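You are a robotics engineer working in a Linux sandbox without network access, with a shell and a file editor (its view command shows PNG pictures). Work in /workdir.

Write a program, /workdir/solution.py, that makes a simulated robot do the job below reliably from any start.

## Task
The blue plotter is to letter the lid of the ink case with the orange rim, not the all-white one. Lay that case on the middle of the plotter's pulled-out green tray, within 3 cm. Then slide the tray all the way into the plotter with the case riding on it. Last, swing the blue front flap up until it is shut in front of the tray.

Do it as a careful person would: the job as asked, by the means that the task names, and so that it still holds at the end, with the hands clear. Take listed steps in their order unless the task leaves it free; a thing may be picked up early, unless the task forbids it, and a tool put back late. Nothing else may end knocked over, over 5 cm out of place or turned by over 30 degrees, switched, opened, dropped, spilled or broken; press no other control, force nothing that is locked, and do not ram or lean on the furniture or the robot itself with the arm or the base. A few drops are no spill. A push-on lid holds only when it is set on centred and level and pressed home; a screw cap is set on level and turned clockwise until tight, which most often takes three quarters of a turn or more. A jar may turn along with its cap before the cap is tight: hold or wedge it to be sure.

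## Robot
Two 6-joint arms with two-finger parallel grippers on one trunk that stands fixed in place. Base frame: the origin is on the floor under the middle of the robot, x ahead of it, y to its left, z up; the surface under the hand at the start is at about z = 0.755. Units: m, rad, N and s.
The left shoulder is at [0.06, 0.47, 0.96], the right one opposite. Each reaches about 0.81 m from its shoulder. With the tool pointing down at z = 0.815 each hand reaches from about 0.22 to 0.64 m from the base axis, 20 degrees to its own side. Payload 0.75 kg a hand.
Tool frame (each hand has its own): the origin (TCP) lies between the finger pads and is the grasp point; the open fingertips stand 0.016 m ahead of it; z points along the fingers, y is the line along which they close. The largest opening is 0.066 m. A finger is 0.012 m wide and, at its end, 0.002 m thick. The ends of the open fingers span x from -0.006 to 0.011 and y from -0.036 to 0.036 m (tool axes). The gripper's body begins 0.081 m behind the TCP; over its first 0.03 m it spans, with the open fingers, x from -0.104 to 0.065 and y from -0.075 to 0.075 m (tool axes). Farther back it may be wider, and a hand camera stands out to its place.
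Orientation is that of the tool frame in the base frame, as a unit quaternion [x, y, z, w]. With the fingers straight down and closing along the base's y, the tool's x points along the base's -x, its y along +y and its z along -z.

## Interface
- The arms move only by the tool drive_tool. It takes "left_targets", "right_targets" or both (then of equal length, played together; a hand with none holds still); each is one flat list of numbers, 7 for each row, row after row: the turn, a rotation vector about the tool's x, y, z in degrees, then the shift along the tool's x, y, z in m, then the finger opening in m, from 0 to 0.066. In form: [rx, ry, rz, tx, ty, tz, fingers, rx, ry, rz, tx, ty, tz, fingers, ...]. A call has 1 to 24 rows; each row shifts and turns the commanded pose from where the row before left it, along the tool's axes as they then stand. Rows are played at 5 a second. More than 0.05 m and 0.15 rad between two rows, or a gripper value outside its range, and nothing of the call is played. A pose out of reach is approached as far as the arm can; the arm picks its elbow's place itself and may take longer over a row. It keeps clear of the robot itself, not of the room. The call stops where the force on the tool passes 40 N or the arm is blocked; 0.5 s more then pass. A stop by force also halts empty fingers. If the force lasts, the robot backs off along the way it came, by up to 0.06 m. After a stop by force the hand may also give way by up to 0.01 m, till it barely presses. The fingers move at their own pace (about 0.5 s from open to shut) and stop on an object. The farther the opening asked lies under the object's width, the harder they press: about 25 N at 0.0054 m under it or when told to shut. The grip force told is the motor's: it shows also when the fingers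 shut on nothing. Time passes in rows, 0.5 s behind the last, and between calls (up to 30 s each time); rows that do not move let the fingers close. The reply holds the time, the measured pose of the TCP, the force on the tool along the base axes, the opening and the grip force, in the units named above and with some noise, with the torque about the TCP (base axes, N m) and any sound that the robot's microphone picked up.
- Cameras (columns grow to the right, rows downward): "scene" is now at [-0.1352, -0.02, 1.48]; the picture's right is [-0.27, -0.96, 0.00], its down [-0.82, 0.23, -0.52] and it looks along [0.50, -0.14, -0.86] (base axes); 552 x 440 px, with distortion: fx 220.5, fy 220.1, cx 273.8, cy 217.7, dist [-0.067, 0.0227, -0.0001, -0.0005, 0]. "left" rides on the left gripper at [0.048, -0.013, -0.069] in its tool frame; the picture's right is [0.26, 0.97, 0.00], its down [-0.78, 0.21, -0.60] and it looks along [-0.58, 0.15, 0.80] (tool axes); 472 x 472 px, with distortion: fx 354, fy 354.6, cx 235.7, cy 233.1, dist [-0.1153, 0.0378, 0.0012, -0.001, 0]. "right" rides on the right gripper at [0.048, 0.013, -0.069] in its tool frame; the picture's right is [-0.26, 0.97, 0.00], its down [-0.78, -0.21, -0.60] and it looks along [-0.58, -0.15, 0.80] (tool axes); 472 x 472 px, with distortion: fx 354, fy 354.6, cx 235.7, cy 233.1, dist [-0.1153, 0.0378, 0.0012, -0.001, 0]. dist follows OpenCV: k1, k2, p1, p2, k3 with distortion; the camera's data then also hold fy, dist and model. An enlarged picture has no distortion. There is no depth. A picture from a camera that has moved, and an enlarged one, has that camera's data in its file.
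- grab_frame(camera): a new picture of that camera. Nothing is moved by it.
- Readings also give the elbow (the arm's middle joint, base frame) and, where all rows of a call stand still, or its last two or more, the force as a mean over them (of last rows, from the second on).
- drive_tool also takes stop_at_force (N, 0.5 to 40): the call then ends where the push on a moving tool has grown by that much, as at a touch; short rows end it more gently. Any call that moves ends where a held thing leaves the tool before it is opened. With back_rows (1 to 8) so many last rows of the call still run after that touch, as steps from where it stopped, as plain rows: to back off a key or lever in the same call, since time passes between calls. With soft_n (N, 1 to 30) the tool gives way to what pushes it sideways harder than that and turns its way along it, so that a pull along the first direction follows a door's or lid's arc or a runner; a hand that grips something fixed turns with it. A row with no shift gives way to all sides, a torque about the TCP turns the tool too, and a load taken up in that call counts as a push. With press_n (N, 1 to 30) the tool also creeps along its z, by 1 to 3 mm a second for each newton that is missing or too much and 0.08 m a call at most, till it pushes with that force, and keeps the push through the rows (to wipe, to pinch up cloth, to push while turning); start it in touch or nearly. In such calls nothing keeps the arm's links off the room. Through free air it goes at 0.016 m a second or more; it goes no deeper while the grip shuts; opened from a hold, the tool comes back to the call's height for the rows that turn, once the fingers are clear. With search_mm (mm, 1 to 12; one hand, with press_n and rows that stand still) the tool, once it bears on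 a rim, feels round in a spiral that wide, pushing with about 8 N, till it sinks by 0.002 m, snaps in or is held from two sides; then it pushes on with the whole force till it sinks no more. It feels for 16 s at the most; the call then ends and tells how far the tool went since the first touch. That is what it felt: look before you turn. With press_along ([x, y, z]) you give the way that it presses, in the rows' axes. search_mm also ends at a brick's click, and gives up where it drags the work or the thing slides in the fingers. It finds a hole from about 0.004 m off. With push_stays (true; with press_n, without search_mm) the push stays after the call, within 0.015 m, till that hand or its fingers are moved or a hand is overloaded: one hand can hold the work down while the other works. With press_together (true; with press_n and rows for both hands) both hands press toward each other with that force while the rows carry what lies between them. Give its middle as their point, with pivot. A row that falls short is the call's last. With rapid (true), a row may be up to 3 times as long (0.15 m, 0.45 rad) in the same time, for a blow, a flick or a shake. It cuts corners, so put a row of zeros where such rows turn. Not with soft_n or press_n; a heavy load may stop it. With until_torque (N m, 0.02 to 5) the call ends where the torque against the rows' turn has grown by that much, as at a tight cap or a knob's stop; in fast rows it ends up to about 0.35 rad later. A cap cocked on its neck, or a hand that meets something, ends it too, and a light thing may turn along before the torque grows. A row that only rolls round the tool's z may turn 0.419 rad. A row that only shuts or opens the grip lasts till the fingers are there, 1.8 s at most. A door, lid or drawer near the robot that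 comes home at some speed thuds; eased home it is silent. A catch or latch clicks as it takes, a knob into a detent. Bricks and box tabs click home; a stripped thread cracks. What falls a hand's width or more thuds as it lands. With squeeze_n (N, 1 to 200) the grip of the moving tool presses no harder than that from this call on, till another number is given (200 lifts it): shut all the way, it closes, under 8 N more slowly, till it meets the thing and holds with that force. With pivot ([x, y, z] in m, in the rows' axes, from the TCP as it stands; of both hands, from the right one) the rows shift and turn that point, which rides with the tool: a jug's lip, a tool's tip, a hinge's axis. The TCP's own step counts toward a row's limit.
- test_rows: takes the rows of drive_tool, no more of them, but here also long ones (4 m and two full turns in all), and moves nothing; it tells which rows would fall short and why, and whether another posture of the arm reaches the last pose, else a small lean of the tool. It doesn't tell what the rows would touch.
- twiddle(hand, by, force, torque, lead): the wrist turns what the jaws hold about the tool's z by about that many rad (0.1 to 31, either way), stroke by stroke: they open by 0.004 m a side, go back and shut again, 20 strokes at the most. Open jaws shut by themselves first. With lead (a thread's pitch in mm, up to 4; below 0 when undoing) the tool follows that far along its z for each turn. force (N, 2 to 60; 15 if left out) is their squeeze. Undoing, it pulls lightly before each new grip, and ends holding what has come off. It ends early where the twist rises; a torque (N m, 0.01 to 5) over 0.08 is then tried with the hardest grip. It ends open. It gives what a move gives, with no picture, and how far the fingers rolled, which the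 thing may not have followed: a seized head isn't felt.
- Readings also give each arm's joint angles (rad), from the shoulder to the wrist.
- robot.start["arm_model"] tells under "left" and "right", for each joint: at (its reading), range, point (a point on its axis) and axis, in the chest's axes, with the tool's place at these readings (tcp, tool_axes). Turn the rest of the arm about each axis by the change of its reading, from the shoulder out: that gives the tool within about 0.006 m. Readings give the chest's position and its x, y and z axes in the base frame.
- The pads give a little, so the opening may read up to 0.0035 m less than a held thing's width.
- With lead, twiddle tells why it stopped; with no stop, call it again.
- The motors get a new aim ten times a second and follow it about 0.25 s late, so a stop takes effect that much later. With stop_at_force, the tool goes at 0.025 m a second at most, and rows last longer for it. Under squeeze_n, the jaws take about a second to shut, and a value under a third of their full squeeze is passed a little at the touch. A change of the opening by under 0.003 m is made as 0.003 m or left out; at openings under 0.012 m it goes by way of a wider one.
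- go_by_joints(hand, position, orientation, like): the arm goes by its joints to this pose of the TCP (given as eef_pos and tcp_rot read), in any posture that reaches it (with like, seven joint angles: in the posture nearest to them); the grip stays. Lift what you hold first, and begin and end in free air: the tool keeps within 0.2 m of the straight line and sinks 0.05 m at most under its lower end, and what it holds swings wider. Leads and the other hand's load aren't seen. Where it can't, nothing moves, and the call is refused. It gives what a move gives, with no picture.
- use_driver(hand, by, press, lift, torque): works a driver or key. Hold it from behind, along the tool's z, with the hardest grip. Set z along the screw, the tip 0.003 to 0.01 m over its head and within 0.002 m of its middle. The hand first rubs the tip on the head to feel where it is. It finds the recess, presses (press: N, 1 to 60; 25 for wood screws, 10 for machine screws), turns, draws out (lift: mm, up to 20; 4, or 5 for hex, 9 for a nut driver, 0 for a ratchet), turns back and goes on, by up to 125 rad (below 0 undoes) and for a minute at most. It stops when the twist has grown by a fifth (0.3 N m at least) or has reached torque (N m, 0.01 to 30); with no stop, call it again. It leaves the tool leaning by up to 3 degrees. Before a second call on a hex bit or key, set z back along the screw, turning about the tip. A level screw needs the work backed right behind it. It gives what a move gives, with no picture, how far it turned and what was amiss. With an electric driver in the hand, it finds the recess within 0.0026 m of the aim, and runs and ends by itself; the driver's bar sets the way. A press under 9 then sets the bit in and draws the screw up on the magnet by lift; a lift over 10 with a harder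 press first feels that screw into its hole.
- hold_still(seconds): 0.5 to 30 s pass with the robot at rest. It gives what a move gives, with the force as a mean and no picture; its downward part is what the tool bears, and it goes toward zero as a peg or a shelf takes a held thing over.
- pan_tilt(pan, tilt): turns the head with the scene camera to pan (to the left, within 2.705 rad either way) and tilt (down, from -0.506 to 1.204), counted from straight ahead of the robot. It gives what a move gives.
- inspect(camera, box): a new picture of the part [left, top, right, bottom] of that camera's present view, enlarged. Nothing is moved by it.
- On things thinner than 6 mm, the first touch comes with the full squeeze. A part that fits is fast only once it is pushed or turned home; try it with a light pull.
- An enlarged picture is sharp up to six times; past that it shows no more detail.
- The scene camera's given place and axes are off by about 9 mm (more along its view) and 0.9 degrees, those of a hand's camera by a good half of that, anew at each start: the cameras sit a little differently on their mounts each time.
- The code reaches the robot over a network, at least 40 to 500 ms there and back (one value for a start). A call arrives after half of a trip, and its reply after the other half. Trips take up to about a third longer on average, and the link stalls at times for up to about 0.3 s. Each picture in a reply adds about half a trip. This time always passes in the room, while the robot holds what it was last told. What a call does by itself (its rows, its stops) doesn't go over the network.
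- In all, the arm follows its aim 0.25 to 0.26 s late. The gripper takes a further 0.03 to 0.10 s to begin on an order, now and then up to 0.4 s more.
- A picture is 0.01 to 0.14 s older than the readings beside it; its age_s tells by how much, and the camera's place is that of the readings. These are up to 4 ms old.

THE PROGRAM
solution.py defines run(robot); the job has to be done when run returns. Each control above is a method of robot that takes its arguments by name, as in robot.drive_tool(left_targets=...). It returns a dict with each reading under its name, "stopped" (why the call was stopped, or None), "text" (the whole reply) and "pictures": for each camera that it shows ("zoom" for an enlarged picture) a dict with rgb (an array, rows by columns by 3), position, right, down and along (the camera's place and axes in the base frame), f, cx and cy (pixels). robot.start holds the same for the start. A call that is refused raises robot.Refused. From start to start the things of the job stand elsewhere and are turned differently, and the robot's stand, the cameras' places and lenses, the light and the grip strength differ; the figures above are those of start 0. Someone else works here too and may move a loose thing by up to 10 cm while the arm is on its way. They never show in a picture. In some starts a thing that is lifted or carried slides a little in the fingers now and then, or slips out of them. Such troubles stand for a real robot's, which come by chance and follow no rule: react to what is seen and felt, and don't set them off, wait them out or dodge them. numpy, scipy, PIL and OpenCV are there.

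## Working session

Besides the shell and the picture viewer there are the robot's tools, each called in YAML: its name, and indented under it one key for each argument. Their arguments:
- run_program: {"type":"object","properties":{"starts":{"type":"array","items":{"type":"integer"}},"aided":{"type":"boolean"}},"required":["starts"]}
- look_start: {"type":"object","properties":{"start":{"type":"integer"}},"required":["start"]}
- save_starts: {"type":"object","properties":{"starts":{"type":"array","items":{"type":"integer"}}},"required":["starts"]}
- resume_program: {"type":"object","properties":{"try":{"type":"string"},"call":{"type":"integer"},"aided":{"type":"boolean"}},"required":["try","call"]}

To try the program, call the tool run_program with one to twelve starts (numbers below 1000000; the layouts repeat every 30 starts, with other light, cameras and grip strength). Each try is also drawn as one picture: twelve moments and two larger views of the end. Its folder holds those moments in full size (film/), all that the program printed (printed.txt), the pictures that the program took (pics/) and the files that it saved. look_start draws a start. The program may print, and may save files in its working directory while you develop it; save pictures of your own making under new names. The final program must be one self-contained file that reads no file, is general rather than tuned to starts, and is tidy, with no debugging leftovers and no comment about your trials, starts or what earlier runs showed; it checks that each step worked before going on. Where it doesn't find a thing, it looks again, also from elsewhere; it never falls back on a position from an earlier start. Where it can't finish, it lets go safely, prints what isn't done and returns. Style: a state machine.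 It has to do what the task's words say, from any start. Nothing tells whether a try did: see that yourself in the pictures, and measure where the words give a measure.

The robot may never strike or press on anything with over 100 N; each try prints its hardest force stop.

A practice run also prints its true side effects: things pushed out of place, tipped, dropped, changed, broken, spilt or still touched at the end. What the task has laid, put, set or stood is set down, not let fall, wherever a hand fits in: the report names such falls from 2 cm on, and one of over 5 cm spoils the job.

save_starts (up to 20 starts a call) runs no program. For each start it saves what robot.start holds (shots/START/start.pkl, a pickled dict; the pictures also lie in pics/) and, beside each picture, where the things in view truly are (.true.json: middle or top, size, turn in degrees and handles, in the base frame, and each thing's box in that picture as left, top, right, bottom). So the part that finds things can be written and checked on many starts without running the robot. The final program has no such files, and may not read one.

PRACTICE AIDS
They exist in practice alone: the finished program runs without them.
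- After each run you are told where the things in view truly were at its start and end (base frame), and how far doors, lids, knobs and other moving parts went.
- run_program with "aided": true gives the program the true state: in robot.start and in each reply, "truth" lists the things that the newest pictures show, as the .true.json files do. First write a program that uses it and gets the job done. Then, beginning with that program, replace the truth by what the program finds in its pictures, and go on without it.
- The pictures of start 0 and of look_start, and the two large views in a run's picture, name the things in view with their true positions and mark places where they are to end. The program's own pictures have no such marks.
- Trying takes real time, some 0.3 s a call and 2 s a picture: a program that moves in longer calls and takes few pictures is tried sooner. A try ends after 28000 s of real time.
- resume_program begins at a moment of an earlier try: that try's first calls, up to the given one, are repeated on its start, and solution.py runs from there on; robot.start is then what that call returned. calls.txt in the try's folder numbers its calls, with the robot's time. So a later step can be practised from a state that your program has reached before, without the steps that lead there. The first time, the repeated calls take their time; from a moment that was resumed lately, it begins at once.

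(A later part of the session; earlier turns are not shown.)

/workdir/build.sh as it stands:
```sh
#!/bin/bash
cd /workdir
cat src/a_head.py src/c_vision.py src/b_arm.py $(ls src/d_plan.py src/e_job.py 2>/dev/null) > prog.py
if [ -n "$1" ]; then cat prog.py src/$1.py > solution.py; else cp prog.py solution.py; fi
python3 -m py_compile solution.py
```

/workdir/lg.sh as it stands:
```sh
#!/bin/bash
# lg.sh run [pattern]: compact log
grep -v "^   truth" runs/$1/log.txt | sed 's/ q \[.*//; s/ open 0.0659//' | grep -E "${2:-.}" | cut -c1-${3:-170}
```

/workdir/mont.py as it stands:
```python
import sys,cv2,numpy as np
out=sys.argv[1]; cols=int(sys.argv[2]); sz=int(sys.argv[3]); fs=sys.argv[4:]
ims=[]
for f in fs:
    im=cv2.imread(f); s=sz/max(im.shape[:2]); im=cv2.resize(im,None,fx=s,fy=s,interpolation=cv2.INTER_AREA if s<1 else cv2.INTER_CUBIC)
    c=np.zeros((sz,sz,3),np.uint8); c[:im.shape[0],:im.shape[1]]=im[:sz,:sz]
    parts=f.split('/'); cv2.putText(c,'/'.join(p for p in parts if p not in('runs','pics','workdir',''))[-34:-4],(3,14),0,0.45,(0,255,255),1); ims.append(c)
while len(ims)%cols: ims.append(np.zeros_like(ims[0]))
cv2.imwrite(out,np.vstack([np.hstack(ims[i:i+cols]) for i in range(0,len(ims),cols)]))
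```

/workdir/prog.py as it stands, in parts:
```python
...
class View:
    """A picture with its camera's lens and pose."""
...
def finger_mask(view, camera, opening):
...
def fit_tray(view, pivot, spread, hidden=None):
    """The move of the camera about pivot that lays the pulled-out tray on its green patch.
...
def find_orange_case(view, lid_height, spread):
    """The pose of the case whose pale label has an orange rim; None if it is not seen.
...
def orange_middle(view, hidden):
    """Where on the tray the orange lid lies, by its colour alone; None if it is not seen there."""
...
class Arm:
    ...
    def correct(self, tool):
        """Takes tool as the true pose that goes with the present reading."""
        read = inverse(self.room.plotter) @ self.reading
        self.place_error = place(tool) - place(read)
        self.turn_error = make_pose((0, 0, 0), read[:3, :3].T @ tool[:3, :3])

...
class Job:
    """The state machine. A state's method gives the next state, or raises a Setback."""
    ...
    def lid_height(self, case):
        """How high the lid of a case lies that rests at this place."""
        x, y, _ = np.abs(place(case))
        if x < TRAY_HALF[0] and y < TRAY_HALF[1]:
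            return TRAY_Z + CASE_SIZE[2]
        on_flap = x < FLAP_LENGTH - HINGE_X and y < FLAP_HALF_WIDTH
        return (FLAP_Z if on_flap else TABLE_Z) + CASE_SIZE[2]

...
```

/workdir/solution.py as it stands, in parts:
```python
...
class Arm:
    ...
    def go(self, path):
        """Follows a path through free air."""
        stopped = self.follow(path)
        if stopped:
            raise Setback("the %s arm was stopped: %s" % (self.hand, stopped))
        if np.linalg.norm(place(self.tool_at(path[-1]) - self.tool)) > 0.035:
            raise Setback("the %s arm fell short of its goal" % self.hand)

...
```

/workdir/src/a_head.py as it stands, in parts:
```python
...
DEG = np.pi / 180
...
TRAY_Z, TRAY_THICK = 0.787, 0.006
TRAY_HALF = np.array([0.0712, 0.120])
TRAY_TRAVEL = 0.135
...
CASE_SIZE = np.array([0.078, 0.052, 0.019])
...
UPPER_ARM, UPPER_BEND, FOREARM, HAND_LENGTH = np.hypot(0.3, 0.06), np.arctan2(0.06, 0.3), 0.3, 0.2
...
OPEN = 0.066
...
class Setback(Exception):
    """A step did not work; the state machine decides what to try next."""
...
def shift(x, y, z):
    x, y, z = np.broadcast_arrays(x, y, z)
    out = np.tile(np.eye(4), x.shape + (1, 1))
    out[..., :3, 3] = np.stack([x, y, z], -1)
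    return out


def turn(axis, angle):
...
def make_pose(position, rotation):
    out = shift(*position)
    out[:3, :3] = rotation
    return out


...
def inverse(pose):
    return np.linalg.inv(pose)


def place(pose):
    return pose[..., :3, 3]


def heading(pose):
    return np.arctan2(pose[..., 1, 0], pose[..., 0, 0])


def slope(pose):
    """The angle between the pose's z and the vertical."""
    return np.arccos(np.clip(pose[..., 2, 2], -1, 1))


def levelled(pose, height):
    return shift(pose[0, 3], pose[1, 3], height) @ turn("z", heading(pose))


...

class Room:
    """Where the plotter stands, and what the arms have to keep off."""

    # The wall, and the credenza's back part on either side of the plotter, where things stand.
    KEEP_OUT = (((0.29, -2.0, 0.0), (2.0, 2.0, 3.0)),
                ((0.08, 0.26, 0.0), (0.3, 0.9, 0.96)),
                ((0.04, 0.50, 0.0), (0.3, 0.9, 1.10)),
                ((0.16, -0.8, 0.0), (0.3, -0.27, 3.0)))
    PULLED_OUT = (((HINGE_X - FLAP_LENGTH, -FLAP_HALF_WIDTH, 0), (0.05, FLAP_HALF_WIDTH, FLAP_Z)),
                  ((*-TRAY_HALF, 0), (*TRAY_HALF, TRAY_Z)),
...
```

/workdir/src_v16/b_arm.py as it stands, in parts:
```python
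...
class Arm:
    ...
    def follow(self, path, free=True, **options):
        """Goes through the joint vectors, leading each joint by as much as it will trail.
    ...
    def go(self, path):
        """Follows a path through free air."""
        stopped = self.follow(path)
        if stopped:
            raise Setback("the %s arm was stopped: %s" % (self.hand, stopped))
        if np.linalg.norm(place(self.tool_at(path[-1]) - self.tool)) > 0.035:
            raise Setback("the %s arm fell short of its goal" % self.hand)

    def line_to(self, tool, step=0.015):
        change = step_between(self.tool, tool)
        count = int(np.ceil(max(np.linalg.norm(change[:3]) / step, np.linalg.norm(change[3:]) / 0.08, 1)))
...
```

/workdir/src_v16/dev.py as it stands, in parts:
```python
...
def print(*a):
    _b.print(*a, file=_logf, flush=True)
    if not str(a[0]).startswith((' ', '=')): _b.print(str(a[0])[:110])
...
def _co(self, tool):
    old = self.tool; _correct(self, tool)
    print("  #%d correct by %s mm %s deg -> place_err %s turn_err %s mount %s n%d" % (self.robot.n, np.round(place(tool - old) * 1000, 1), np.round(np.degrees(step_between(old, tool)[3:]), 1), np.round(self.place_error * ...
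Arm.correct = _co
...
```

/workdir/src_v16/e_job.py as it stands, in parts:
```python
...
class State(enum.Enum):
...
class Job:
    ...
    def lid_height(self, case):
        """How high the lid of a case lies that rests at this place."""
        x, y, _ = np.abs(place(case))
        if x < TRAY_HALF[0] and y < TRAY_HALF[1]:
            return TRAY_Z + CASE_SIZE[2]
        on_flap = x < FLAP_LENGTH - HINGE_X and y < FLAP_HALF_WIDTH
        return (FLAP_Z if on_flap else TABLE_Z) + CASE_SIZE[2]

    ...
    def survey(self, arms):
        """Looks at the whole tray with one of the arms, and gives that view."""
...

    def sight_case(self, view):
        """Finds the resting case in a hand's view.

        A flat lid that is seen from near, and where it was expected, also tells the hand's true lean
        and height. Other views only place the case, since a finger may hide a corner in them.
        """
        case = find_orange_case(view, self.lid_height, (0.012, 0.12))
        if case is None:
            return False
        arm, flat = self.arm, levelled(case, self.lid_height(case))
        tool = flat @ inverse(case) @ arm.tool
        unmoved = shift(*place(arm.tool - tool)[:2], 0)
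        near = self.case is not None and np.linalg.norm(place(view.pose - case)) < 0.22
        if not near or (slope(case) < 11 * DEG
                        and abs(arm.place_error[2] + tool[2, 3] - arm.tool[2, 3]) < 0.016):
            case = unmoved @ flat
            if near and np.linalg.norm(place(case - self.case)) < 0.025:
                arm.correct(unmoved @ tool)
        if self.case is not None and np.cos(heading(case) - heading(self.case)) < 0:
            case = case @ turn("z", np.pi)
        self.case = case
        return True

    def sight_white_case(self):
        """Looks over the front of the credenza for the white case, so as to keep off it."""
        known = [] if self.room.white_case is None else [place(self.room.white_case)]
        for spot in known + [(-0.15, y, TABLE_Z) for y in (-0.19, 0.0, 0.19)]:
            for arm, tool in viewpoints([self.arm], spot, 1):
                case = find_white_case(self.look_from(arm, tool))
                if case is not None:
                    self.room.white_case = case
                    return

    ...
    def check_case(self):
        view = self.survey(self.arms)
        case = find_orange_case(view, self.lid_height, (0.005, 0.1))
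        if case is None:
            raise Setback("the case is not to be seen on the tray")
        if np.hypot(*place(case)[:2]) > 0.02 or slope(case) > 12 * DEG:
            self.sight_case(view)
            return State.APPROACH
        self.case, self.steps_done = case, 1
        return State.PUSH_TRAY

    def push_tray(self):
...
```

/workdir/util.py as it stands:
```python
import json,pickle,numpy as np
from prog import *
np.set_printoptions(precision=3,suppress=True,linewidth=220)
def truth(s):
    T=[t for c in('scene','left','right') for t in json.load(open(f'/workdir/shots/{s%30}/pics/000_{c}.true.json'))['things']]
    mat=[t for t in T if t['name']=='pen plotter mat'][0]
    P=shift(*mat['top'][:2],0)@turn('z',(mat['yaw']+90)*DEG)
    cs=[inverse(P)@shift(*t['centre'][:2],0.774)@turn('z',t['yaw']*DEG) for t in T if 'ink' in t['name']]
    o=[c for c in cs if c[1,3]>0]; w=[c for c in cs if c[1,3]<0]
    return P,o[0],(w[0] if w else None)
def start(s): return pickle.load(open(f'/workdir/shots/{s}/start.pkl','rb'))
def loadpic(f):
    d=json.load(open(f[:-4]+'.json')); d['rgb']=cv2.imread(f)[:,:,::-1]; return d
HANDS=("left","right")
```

```bash
cd /workdir && R=runs/023_start; python3 mont.py v/a.png 4 300 ${R}115/pics/{026,030,039,072}_right.png ${R}107/pics/{044,066}_left.png ${R}118/pics/{035,066}_right.png ${R}119/pics/{036,065}_right.png
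cat > t20.py <<'E'
from util import *
import sys,glob
# measure the case against the tray in every hand picture of a run that shows the whole tray
for run in sys.argv[1:]:
    s=int(run.split('start')[1]); P,_,_=truth(s); out=[]
    for f in sorted(glob.glob(run+'/pics/0*_left.png')+glob.glob(run+'/pics/0*_right.png')+glob.glob(run+'/pics/1*_*t.png'))[-5:]:
        for dx,gain in ((0,1),(TRAY_TRAVEL,2.5)):
            v=View(loadpic(f),shift(-dx,0,0)@inverse(P)); v.rgb=v.rgb*gain
            if dx and not (v.pose[2,2]>-0.45): continue
            if not dx and v.pose[2,2]>-0.45: continue
            c=fit_tray(v,place(v.pose),np.r_[0.015,0.015,0.008,[4*DEG]*3],None if not dx else finger_mask(v,inverse(make_pose(start(0)[f[:-4].split('_')[-1]+'_eef_pos'],Rotation.from_quat(start(0)[f[:-4].split('_')[-1]+'_tcp_rot']).as_matrix()))@View(start(0)['pictures'][f[:-4].split('_')[-1]]).pose,OPEN))
            if c is None: continue
            v.pose=c@v.pose
            if dx: m=orange_middle(v,np.zeros(v.rgb.shape[:2],bool))
            else:
                m=find_orange_case(v,lambda c:0.806,(0.005,0.1)); m=None if m is None else place(m)[:2]
            if m is not None: out.append('%s %s %s'%(f.split('/')[-1][:3],'slot' if dx else 'top',np.round(m*1000)))
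    print(s,out)
E
python3 t20.py runs/023_start{115,107,118,119,108,143}
```

```text
115 ['039 top [-17.   2.]', '072 slot [-19.   2.]']
107 ['044 top [-3. -1.]', '066 slot [-7. -1.]']
118 ['035 top [-4.  4.]', '066 slot [-2.  3.]']
119 ['036 top [-3. -2.]', '065 slot [-3. -3.]']
108 ['041 top [-6.  4.]', '076 slot [-9.  3.]']
143 ['038 top [-5.  1.]', '069 slot [-2.  1.]']
```

View /workdir/v/a.png

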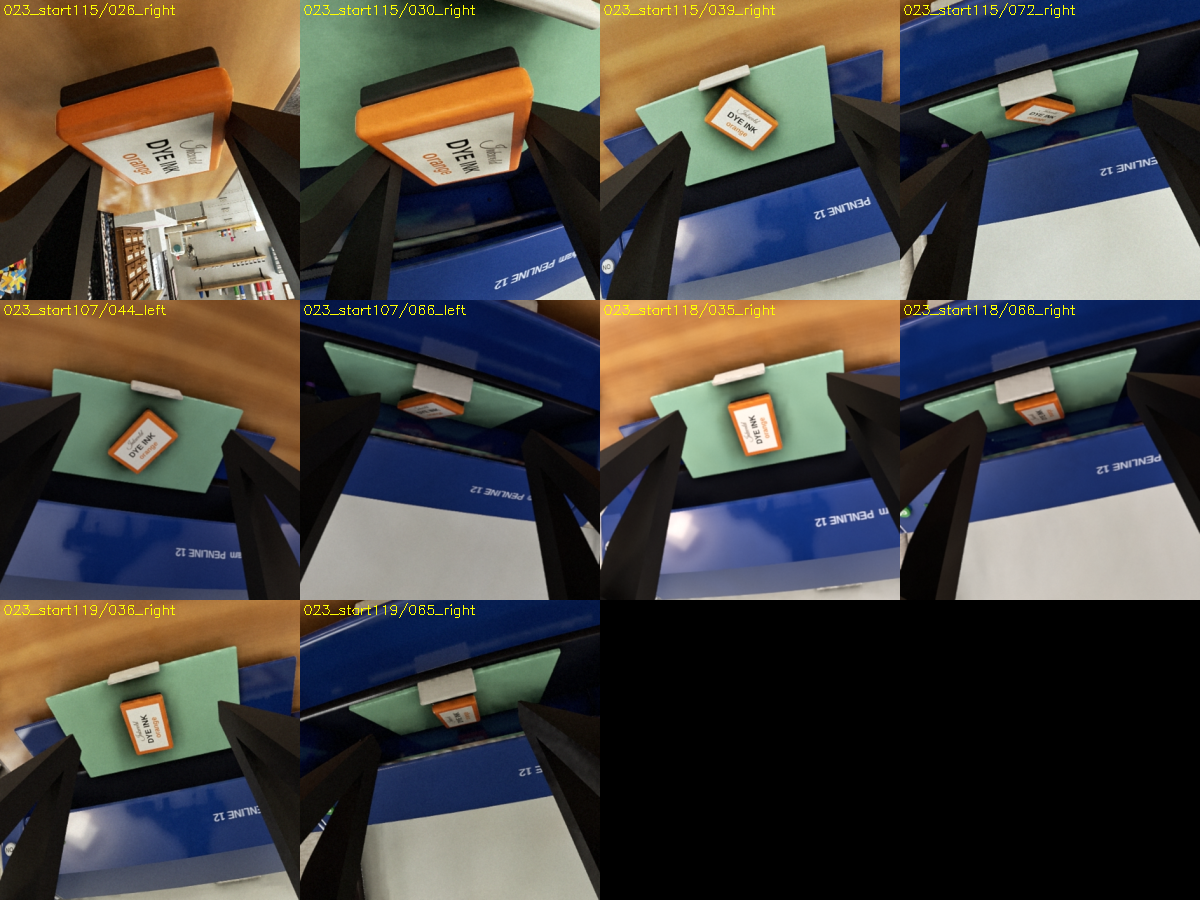

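```bash
cd /workdir && python3 - <<'E'
p='src/b_arm.py'; s=open(p).read()
s=s.replace('''        stopped = self.follow(path)
        if stopped:
            raise Setback("the %s arm was stopped: %s" % (self.hand, stopped))
''','''        stopped = self.follow(path)
        # A nearly straight arm reads its own friction as a large force; it may go on drawing back.
        for _ in range(3):
            if stopped and self.joints[2] < min(UPPER_BEND + 0.55, path[-1][2]):
                stopped = self.follow(path[np.abs(path - self.joints).max(1).argmin():])
        if stopped:
            raise Setback("the %s arm was stopped: %s" % (self.hand, stopped))
''')
open(p,'w').write(s)
E
./build.sh dev
```

```text
(no output)
```

run_program:
  starts: [115,117]

```text
start 115: the program ran to its end; ended at 201 s after 153 calls; force stops 0; side effects: none; picture: runs/025_start115/film.png
truly, at the start (base frame, m): shut ink case middle [0.735, -0.333, 0.764], turned 2.0 degrees; pen plotter mat top [0.515, -0.48, 0.787], turned -180.0 degrees; pen plotter bed middle [0.515, -0.477, 0.784], slid to 0.135 (shut 0.0, open 0.135); pen plotter flap middle [0.515, -0.483, 0.774], turned to 90.0 degrees (shut 0.0, open 90.0); pen plotter power button middle [0.293, -0.557, 0.895], slid to -0.0 (shut 0.0, open 0.003); pen plotter start button middle [0.343, -0.557, 0.895], slid to -0.0 (shut 0.0, open 0.003); shut ink case middle [0.33, -0.326, 0.764], turned 90.0 degrees; pen plotter middle [0.515, -0.615, 0.839], turned -180.0 degrees
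truly, at the end (base frame, m): shut ink case middle [0.516, -0.606, 0.796], turned -57.0 degrees; pen plotter bed middle [0.515, -0.612, 0.784], slid to 0.0 (shut 0.0, open 0.135); pen plotter flap middle [0.515, -0.531, 0.816], turned to -0.0 degrees (shut 0.0, open 90.0); pen plotter power button middle [0.293, -0.558, 0.895], slid to -0.0 (shut 0.0, open 0.003); pen plotter start button middle [0.343, -0.558, 0.895], slid to -0.0 (shut 0.0, open 0.003); shut ink case middle [0.33, -0.326, 0.764], turned 90.0 degrees; pen plotter middle [0.515, -0.615, 0.839], turned -180.0 degrees
truly, parts that move: pen plotter bed slides from 0 (shut) to 135 (open) mm: 135 at the start, -0 to 135 on the way, 0 at the end; pen plotter flap turns from 0 (shut) to 90 (open) degrees: 90 at the start, -0 to 90 on the way, -0 at the end; pen plotter power button slides from 0 (shut) to 3 (open) mm: -0 at the start, -0 to -0 on the way, -0 at the end; pen plotter start button slides from 0 (shut) to 3 (open) mm: -0 at the start, -0 to -0 on the way, -0 at the end; credenza top right drawer slides from 0 (shut) to 315 (open) mm: 0 at the start, 0 to 0 on the way, 0 at the end; credenza middle right drawer slides from 0 (shut) to 315 (open) mm: 0 at the start, 0 to 0 on the way, 0 at the end; credenza top left drawer slides from 0 (shut) to 315 (open) mm: 0 at the start, 0 to 0 on the way, 0 at the end; pen plotter carriage slides from -170 (shut) to 170 (open) mm: 150 at the start, 150 to 150 on the way, 150 at the end
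Done.

start 117: the program ran to its end; ended at 142 s after 102 calls; force stops 2, the hardest at 40 N; side effects: none; picture: runs/025_start117/film.png
truly, at the start (base frame, m): shut ink case middle [0.272, -0.088, 0.764], turned 1.0 degrees; pen plotter mat top [0.43, -0.335, 0.787], turned -90.0 degrees; pen plotter bed middle [0.427, -0.335, 0.784], slid to 0.135 (shut 0.0, open 0.135); pen plotter flap middle [0.433, -0.335, 0.774], turned to 90.0 degrees (shut 0.0, open 90.0); pen plotter start button middle [0.507, -0.507, 0.895], slid to -0.0 (shut 0.0, open 0.003); pen plotter power button middle [0.507, -0.557, 0.895], slid to -0.0 (shut 0.0, open 0.003); shut ink case middle [0.261, -0.52, 0.764], turned -180.0 degrees; pen plotter middle [0.565, -0.335, 0.839], turned -90.0 degrees; jar lid middle [0.585, 0.11, 0.919], turned 180.0 degrees; wired paper posy middle [0.585, 0.11, 0.861], turned -60.0 degrees; wired paper posy middle [0.585, 0.11, 0.832], turned -100.0 degrees; flower jar middle [0.585, 0.11, 0.83], turned 180.0 degrees; wired paper posy middle [0.585, 0.11, 0.803], turned -140.0 degrees; jar lid middle [0.655, 0.005, 0.934], turned -180.0 degrees; wired paper posy middle [0.655, 0.005, 0.874], turned -60.0 degrees; wired paper posy middle [0.585, 0.11, 0.774], turned -180.0 degrees
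truly, at the end (base frame, m): shut ink case middle [0.561, -0.331, 0.796], turned -13.0 degrees; pen plotter bed middle [0.562, -0.335, 0.784], slid to 0.0 (shut 0.0, open 0.135); pen plotter flap middle [0.481, -0.335, 0.816], turned to -0.0 degrees (shut 0.0, open 90.0); shut ink case middle [0.261, -0.52, 0.764], turned -180.0 degrees; pen plotter start button middle [0.508, -0.507, 0.895], slid to -0.0 (shut 0.0, open 0.003); pen plotter power button middle [0.507, -0.557, 0.895], slid to -0.0 (shut 0.0, open 0.003); craft book middle [0.59, 0.342, 0.892], turned -90.0 degrees; craft book middle [0.59, 0.317, 0.896], turned -90.0 degrees; pen plotter middle [0.565, -0.335, 0.839], turned -90.0 degrees; craft book middle [0.59, 0.292, 0.9], turned -90.0 degrees
truly, parts that move: pen plotter bed slides from 0 (shut) to 135 (open) mm: 135 at the start, -0 to 135 on the way, 0 at the end; pen plotter flap turns from 0 (shut) to 90 (open) degrees: 90 at the start, -0 to 90 on the way, -0 at the end; pen plotter start button slides from 0 (shut) to 3 (open) mm: -0 at the start, -0 to -0 on the way, -0 at the end; pen plotter power button slides from 0 (shut) to 3 (open) mm: -0 at the start, -0 to -0 on the way, -0 at the end; credenza middle right drawer slides from 0 (shut) to 315 (open) mm: 0 at the start, 0 to 0 on the way, 0 at the end; pen plotter pen slides from 0 (shut) to 6 (open) mm: -0 at the start, -0 to -0 on the way, -0 at the end; pen plotter pen holder slides from -40 (shut) to 40 (open) mm: 0 at the start, 0 to 0 on the way, -0 at the end; pen plotter carriage slides from -170 (shut) to 170 (open) mm: 150 at the start, 150 to 150 on the way, 150 at the end
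GRASP: the case is not where it was
Done.
```

```bash
cd /workdir && ./lg.sh 025_start115 "^==|plan_next|find_orange|orange_mid|^[A-Z]|STOP|in hand|correct" 150 | sed 's/ -> place_err/ pe/; s/ turn_err.*//' | head -52; grep -A1 STOP runs/025_start117/log.txt | grep follow | sed 's/ err .* F / F /'
```

```text
== find_plotter  (call 0, t 0.0)
== find_case  (call 5, t 7.4)
  find_orange_case -> (-0.1490 0.2227 0.7736) h-88.3 s0.1 [0.1s]
== approach  (call 7, t 7.4)
  plan_next_move -> Transfer right cost 0.77 tilt 33 roll 0 goal (0.0000 0.0000 0.8060) h-150.0 s0.0 [0.1s]
== survey  (call 7, t 7.4)
  #10 correct by [13.6  6.2  2.5] mm [-2.2 -3.2 -5.7] deg pe [13.6  6.2  2.5]
  find_orange_case -> (-0.1367 0.2258 0.7706) h-89.5 s4.6 [0.1s]
  #12 correct by [0.  0.  2.9] mm [ 3.9  0.6 -2.4] deg pe [13.6  6.2  5.4]
== grasp  (call 12, t 18.6)
  find_orange_case -> (-0.1353 0.2255 0.7748) h90.8 s0.4 [0.1s]
  #15 correct by [ 0.   0.  -0.7] mm [ 0.3  0.2 -0.2] deg pe [13.6  6.2  4.7]
  find_orange_case -> (-0.1353 0.2255 0.7747) h-89.1 s0.0 [0.1s]
  #18 correct by [ 0.   0.  -0.7] mm [ 0.  0. -0.] deg pe [13.6  6.2  4. ]
  find_orange_case -> (-0.1363 0.2253 0.7744) h91.0 s0.1 [0.1s]
  #20 correct by [ 0.   0.  -0.4] mm [ 0.1 -0.1 -0.1] deg pe [13.6  6.2  3.6]
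== carry  (call 21, t 27.9)
== check_hold  (call 22, t 29.0)
  find_orange_case -> None [0.1s]
  in hand vs plan [0. 0. 0. 0. 0. 0.]
== check_hold  (call 25, t 35.0)
  find_orange_case -> (-0.0010 0.0015 0.8245) h30.5 s0.8 [0.1s]
  in hand vs plan [ 0.3385  0.5562  2.5248 -0.128   0.5599  0.1504]
== set_down  (call 26, t 35.0)
== check_case  (call 33, t 43.8)
== survey  (call 33, t 43.8)
  #35 correct by [-3.7 -1.1 -1.3] mm [-5.  -0.4  2.3] deg pe [9.9 5.1 2.3]
  find_orange_case -> (-0.0164 0.0025 0.8044) h33.7 s1.2 [0.3s]
== push_tray  (call 35, t 46.0)
== sight_white_case  (call 35, t 46.0)
== feel_table  (call 38, t 52.7)
  #46 correct by [0.  0.  0.8] mm [-0. -0.  0.] deg pe [9.9 5.1 3.1]
  #61 correct by [-4.3  0.   0. ] mm [-0. -0.  0.] deg pe [5.6 5.1 3.1]
== check_tray  (call 61, t 82.5)
  orange_middle -> [-0.0062 -0.066 ] [0.0s]
== pull_tray  (call 63, t 83.8)
== check_case  (call 78, t 103.9)
== survey  (call 78, t 103.9)
  #80 correct by [ 7.7  0.  -1.5] mm [ 0.2 -0.2  0.5] deg pe [13.3  5.1  1.6]
  find_orange_case -> (-0.0065 -0.0651 0.8046) h32.7 s1.2 [0.1s]
  find_orange_case -> (-0.0063 -0.0652 0.8042) h32.7 s1.0 [0.1s]
== approach  (call 80, t 105.6)
  plan_next_move -> Transfer right cost 0.06 tilt 18 roll 0 goal (0.0000 0.0000 0.8060) h30.0 s0.0 [0.1s]
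  find_orange_case -> (0.0007 -0.0657 0.8024) h30.6 s1.5 [0.1s]
  #82 correct by [0.  0.  2.8] mm [ 1.3 -0.6 -0.4] deg pe [13.3  5.1  4.4]
== grasp  (call 82, t 108.8)
  find_orange_case -> (0.0023 -0.0649 0.8075) h30.1 s0.7 [0.1s]
  #85 correct by [ 0.   0.  -1.3] mm [ 0.4  0.5 -0.1] deg pe [13.3  5.1  3.2]
  find_orange_case -> (0.0031 -0.0645 0.8067) h29.8 s0.4 [0.1s]
  #87 correct by [ 0.   0.  -0.7] mm [-0.2  0.4  0. ] deg pe [13.3  5.1  2.5]
== carry  (call 88, t 115.8)
== check_hold  (call 89, t 116.9)
  #58 t79.3 r follow n1 cont tool (-0.1125 0.0034 0.7730) F [1.4 2.6 1. ] open 0.0000 q [ 0.9   0.39  2.69 -2.14  0.74  3.03]
  #83 t113.4 r follow n1 cont tool (-0.0750 0.0828 0.7710) F [-1.   4.7 -1.4] open 0.0000 q [ 1.02  0.52  2.45 -2.02  0.8   2.92]
```

```bash
cd /workdir && grep -B6 STOP runs/025_start117/log.txt | grep -E "follow|==" | sed 's/ open.*//' | cut -c1-130; python3 - <<'E'
import glob,re,numpy as np
v=[]
for f in sorted(glob.glob('/workdir/runs/01[6-9]_*/log.txt')+glob.glob('/workdir/runs/02[025]*/log.txt')):
    L=open(f).read().split('\n')
    for i,l in enumerate(L):
        if l.startswith('== feel_table'):
            for m in L[i:i+25]:
                g=re.search(r'pressed (\S+) .* F \[(.*?)\]',m)
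                if g: v.append(np.linalg.norm(np.array(g.group(2).split(),float))); break
v=np.array(v); print(len(v),np.percentile(v,[0,2,10,50,90,98,100]))
E
```

```text
  #52 t72.7 r follow n4 free tool (-0.1104 0.0006 0.7991) err [3.9 0.3 3. ] F [-6.1 -5.6  8.7]
  #53 t74.2 r follow n4 cont tool (-0.1136 0.0007 0.7829) err [0.7 0.4 1.8] F [3.1 0.8 6.4]
  #54 t75.2 r follow n1 cont tool (-0.1144 -0.0011 0.7785) err [-0.1 -1.4  0.4] F [1.5 1.4 5.8]
  #55 t76.1 r follow n1 cont tool (-0.1133 0.0017 0.7761) err [1.  1.4 1. ] F [-3.9 -5.6  9.9]
  #56 t77.1 r follow n1 cont tool (-0.1127 0.0019 0.7740) err [1.6 1.6 1.9] F [3.7 4.5 6.9]
  #57 t78.0 r follow n1 cont tool (-0.1133 0.0011 0.7729) err [1.  0.8 3.8] F [ 1.8  3.7 12.1]
  #77 t107.2 r follow n3 cont tool (-0.0751 0.0791 0.7812) err [ 0.4 -0.9  0.6] F [-3.8 -6.6  9.3]
  #78 t108.2 r follow n1 cont tool (-0.0747 0.0806 0.7784) err [0.7 0.6 0.8] F [-3.1 -4.   7.9]
  #79 t109.1 r follow n1 cont tool (-0.0761 0.0794 0.7745) err [-0.6 -0.6 -0.1] F [-4.7 -5.6  6.9]
  #80 t110.2 r follow n1 cont tool (-0.0764 0.0806 0.7723) err [-1.   0.6  0.7] F [-5.2 -6.7  9.7]
  #81 t111.1 r follow n1 cont tool (-0.0757 0.0804 0.7710) err [-0.3  0.4  2.4] F [-6.3 -4.7 12.6]
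  #82 t112.1 r follow n1 cont tool (-0.0757 0.0805 0.7709) err [-0.3  0.5  5.3] F [ -9.3 -10.4  18.6]
112 [ 1.94422221  5.93076559 13.6167562  25.39517866 32.54962586 36.5512966
 40.17076051]
```

```bash
cd /workdir && python3 - <<'E'
p='src/e_job.py'; s=open(p).read()
a=s.index('    def sight_case(self, view):'); b=s.index('    def sight_white_case')
s=s[:a]+'''    def sight_case(self, view):
        """Finds the resting case in a hand's view.

        A flat lid that is seen from near, and where it was expected, also tells the hand's true lean
        and height; on the tray, where its place is well known, it tells the hand's place as well.
        Other views only place the case, since a finger may hide a corner in them.
        """
        case = find_orange_case(view, self.lid_height, (0.012, 0.12))
        if case is None:
            return False
        arm, flat = self.arm, levelled(case, self.lid_height(case))
        tool = flat @ inverse(case) @ arm.tool
        slide = shift(*place(arm.tool - tool)[:2], 0)
        near = self.case is not None and np.linalg.norm(place(view.pose - case)) < 0.22
        if not near:
            case = slide @ flat
        elif slope(case) < 11 * DEG and abs(arm.place_error[2] + tool[2, 3] - arm.tool[2, 3]) < 0.016:
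            miss = np.linalg.norm(place(slide @ flat - self.case))
            if flat[2, 3] > TRAY_Z + CASE_SIZE[2] / 2 and miss < 0.04:
                slide, miss = shift(*place(self.case - flat)[:2], 0), 0
            case = slide @ flat
            if miss < 0.025:
                arm.correct(slide @ tool)
        if self.case is not None and np.cos(heading(case) - heading(self.case)) < 0:
            case = case @ turn("z", np.pi)
        self.case = case
        return True

'''+s[b:]
s=s.replace('''        view = self.survey(self.arms)
        case = find_orange_case(view, self.lid_height, (0.005, 0.1))
        if case is None:
            raise Setback("the case is not to be seen on the tray")
        if np.hypot(*place(case)[:2]) > 0.02 or slope(case) > 12 * DEG:
            self.sight_case(view)
            return State.APPROACH
        self.case, self.steps_done = case, 1
        return State.PUSH_TRAY
''','''        case = find_orange_case(self.survey(self.arms), self.lid_height, (0.005, 0.1))
        if case is None:
            raise Setback("the case is not to be seen on the tray")
        self.case = levelled(case, self.lid_height(case))
        if np.hypot(*place(case)[:2]) > 0.02 or slope(case) > 12 * DEG:
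            return State.APPROACH
        self.steps_done = 1
        return State.PUSH_TRAY
''')
open(p,'w').write(s)
E
python3 -c "print(0.787+0.0095, 0.777+0.019)"
```

```text
0.7965 0.796
```

```bash
cd /workdir && python3 - <<'E'
p='src/e_job.py'; s=open(p).read()
s=s.replace('''            miss = np.linalg.norm(place(slide @ flat - self.case))
            if flat[2, 3] > TRAY_Z + CASE_SIZE[2] / 2 and miss < 0.04:
                slide, miss = shift(*place(self.case - flat)[:2], 0), 0
            case = slide @ flat
            if miss < 0.025:
                arm.correct(slide @ tool)
''','''            if np.linalg.norm(place(slide @ flat - self.case)) < 0.03:
                if over_tray(self.case):
                    slide = shift(*place(self.case - flat)[:2], 0)
                arm.correct(slide @ tool)
            case = slide @ flat
''')
s=s.replace('''        x, y, _ = np.abs(place(case))
        if x < TRAY_HALF[0] and y < TRAY_HALF[1]:
            return TRAY_Z + CASE_SIZE[2]
''','''        if over_tray(case):
            return TRAY_Z + CASE_SIZE[2]
        x, y, _ = np.abs(place(case))
''')
open(p,'w').write(s)
p='src/a_head.py'; s=open(p).read()
s=s.replace('''class Room:
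''','''def over_tray(pose):
    return (np.abs(place(pose)[:2]) < TRAY_HALF).all()


class Room:
''')
open(p,'w').write(s)
E
cp src/dev.py src/bias.py; cat >> src/bias.py <<'E'
_survey = Job.survey
def _sv(self, arms):
    v = _survey(self, arms)
    self.arm.place_error = self.arm.place_error + np.array([0, 0.023, 0]); self.arm.biased = True
    return v
Job.survey = _sv
_push = Job.push_tray
def _pu(self):
    for a in self.arms:
        if getattr(a, "biased", False): a.place_error = a.place_error - np.array([0, 0.023, 0]); a.biased = False
    return _push(self)
Job.push_tray = _pu
_sight_tray = Job.sight_tray
def _st(self, view):
    a = self.arm
    if getattr(a, "biased", False): a.surveyed = False; a.biased = False
    return _sight_tray(self, view)
Job.sight_tray = _st
E
./build.sh bias; grep -n -A26 "def sight_case" prog.py | tail -17
```

```text
1337-        arm, flat = self.arm, levelled(case, self.lid_height(case))
1338-        tool = flat @ inverse(case) @ arm.tool
1339-        slide = shift(*place(arm.tool - tool)[:2], 0)
1340-        near = self.case is not None and np.linalg.norm(place(view.pose - case)) < 0.22
1341-        if not near:
1342-            case = slide @ flat
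1343-        elif slope(case) < 11 * DEG and abs(arm.place_error[2] + tool[2, 3] - arm.tool[2, 3]) < 0.016:
1344-            if np.linalg.norm(place(slide @ flat - self.case)) < 0.03:
1345-                if over_tray(self.case):
1346-                    slide = shift(*place(self.case - flat)[:2], 0)
1347-                arm.correct(slide @ tool)
1348-            case = slide @ flat
1349-        if self.case is not None and np.cos(heading(case) - heading(self.case)) < 0:
1350-            case = case @ turn("z", np.pi)
1351-        self.case = case
1352-        return True
1353-
```

run_program:
  starts: [90,102]

```text
start 90: the program ran to its end; ended at 123 s after 104 calls; force stops 0; side effects: none; picture: runs/026_start90/film.png
truly, at the start (base frame, m): shut ink case middle [0.339, 0.067, 0.764], turned 90.0 degrees; pen plotter mat top [0.48, -0.085, 0.787], turned -90.0 degrees; pen plotter bed middle [0.477, -0.085, 0.784], slid to 0.135 (shut 0.0, open 0.135); pen plotter flap middle [0.483, -0.085, 0.774], turned to 90.0 degrees (shut 0.0, open 90.0); pen plotter start button middle [0.557, -0.257, 0.895], slid to -0.0 (shut 0.0, open 0.003); pen plotter power button middle [0.557, -0.307, 0.895], slid to -0.0 (shut 0.0, open 0.003); shut ink case middle [0.29, -0.27, 0.764], turned 180.0 degrees; pen plotter middle [0.615, -0.085, 0.839], turned -90.0 degrees; jar lid middle [0.705, 0.255, 0.934], turned 180.0 degrees; jar lid middle [0.635, 0.36, 0.919], turned 180.0 degrees; wired paper posy middle [0.705, 0.255, 0.874], turned -60.0 degrees; credenza top right drawer middle [0.453, -0.084, 0.621], slid to 0.0 (shut 0.0, open 0.315); wired paper posy middle [0.635, 0.36, 0.861], turned -60.0 degrees; wired paper posy middle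 [0.705, 0.255, 0.841], turned -100.0 degrees; flower jar middle [0.705, 0.255, 0.837], turned 180.0 degrees; wired paper posy middle [0.635, 0.36, 0.832], turned -100.0 degrees
truly, at the end (base frame, m): shut ink case middle [0.613, -0.084, 0.796], turned 30.0 degrees; pen plotter bed middle [0.612, -0.085, 0.784], slid to 0.0001 (shut 0.0, open 0.135); pen plotter flap middle [0.531, -0.085, 0.816], turned to -0.0 degrees (shut 0.0, open 90.0); shut ink case middle [0.29, -0.27, 0.764], turned 180.0 degrees; pen plotter power button middle [0.557, -0.307, 0.895], slid to -0.0 (shut 0.0, open 0.003); pen plotter start button middle [0.557, -0.257, 0.895], slid to -0.0 (shut 0.0, open 0.003)
truly, parts that move: pen plotter bed slides from 0 (shut) to 135 (open) mm: 135 at the start, -0 to 135 on the way, 0.1 at the end; pen plotter flap turns from 0 (shut) to 90 (open) degrees: 90 at the start, -0 to 90 on the way, -0 at the end; pen plotter start button slides from 0 (shut) to 3 (open) mm: -0 at the start, -0 to -0 on the way, -0 at the end; pen plotter power button slides from 0 (shut) to 3 (open) mm: -0 at the start, -0 to -0 on the way, -0 at the end; credenza top right drawer slides from 0 (shut) to 315 (open) mm: 0 at the start, 0 to 0 on the way, 0 at the end; credenza top left drawer slides from 0 (shut) to 315 (open) mm: 0 at the start, 0 to 0 on the way, 0 at the end; pen plotter carriage slides from -170 (shut) to 170 (open) mm: 150 at the start, 150 to 150 on the way, 150 at the end; pen plotter pen holder slides from -40 (shut) to 40 (open) mm: -0 at the start, -0 to -0 on the way, -0 at the end
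Done.

start 102: the program ran to its end; ended at 148 s after 124 calls; force stops 0; side effects: none; picture: runs/026_start102/film.png
truly, at the start (base frame, m): shut ink case middle [0.425, 0.169, 0.764], turned 2.0 degrees; pen plotter mat top [0.53, -0.035, 0.787], turned -90.0 degrees; pen plotter bed middle [0.527, -0.035, 0.784], slid to 0.135 (shut 0.0, open 0.135); pen plotter flap middle [0.533, -0.035, 0.774], turned to 90.0 degrees (shut 0.0, open 90.0); shut ink case middle [0.45, -0.22, 0.764], turned -180.0 degrees; pen plotter start button middle [0.607, -0.207, 0.895], slid to -0.0 (shut 0.0, open 0.003); pen plotter power button middle [0.607, -0.257, 0.895], slid to -0.0 (shut 0.0, open 0.003); pen plotter middle [0.665, -0.035, 0.839], turned -90.0 degrees; credenza top right drawer middle [0.503, -0.034, 0.621], slid to 0.0 (shut 0.0, open 0.315)
truly, at the end (base frame, m): shut ink case middle [0.663, -0.033, 0.796], turned -29.0 degrees; pen plotter mat top [0.665, -0.035, 0.787], turned -90.0 degrees; pen plotter bed middle [0.662, -0.035, 0.784], slid to 0.0 (shut 0.0, open 0.135); pen plotter flap middle [0.581, -0.035, 0.816], turned to -0.0 degrees (shut 0.0, open 90.0); shut ink case middle [0.45, -0.22, 0.764], turned -180.0 degrees
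truly, parts that move: pen plotter bed slides from 0 (shut) to 135 (open) mm: 135 at the start, -0 to 135 on the way, 0 at the end; pen plotter flap turns from 0 (shut) to 90 (open) degrees: 90 at the start, -0 to 90 on the way, -0 at the end; pen plotter start button slides from 0 (shut) to 3 (open) mm: -0 at the start, -0 to -0 on the way, -0 at the end; pen plotter power button slides from 0 (shut) to 3 (open) mm: -0 at the start, -0 to -0 on the way, -0 at the end; credenza top right drawer slides from 0 (shut) to 315 (open) mm: 0 at the start, 0 to 0 on the way, 0 at the end; pen plotter carriage slides from -170 (shut) to 170 (open) mm: 150 at the start, 150 to 150 on the way, 150 at the end; pen plotter pen holder slides from -40 (shut) to 40 (open) mm: 0 at the start, 0 to 0 on the way, -0 at the end; pen plotter pen slides from 0 (shut) to 6 (open) mm: -0 at the start, -0 to -0 on the way, -0 at the end
GRASP: the case is not where it was
Done.
```

```bash
cd /workdir && for s in 90 102; do grep -A2 -E "== survey" runs/026_start$s/log.txt >/dev/null; awk '/== check_case/{c=1} c&&/find_orange_case/{print; c=0}' runs/026_start$s/log.txt | cut -c1-70; done; ./build.sh; awk 'length>110' solution.py | wc -l; rm -rf src_v17; cp -r src src_v17; cp solution.py final_v17.py; md5sum solution.py
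```

```text
  find_orange_case -> (-0.0044 -0.0220 0.8048) h30.1 s1.5 [0.2s]
  find_orange_case -> (-0.0001 0.0014 0.8045) h30.0 s1.4 [0.2s]
  find_orange_case -> (0.0005 -0.0215 0.8051) h-29.9 s1.4 [0.1s]
  find_orange_case -> (0.0001 0.0006 0.8051) h-29.5 s0.9 [0.1s]
0
76c1e9c2681d5cc3c9577392ee494191  solution.py
```

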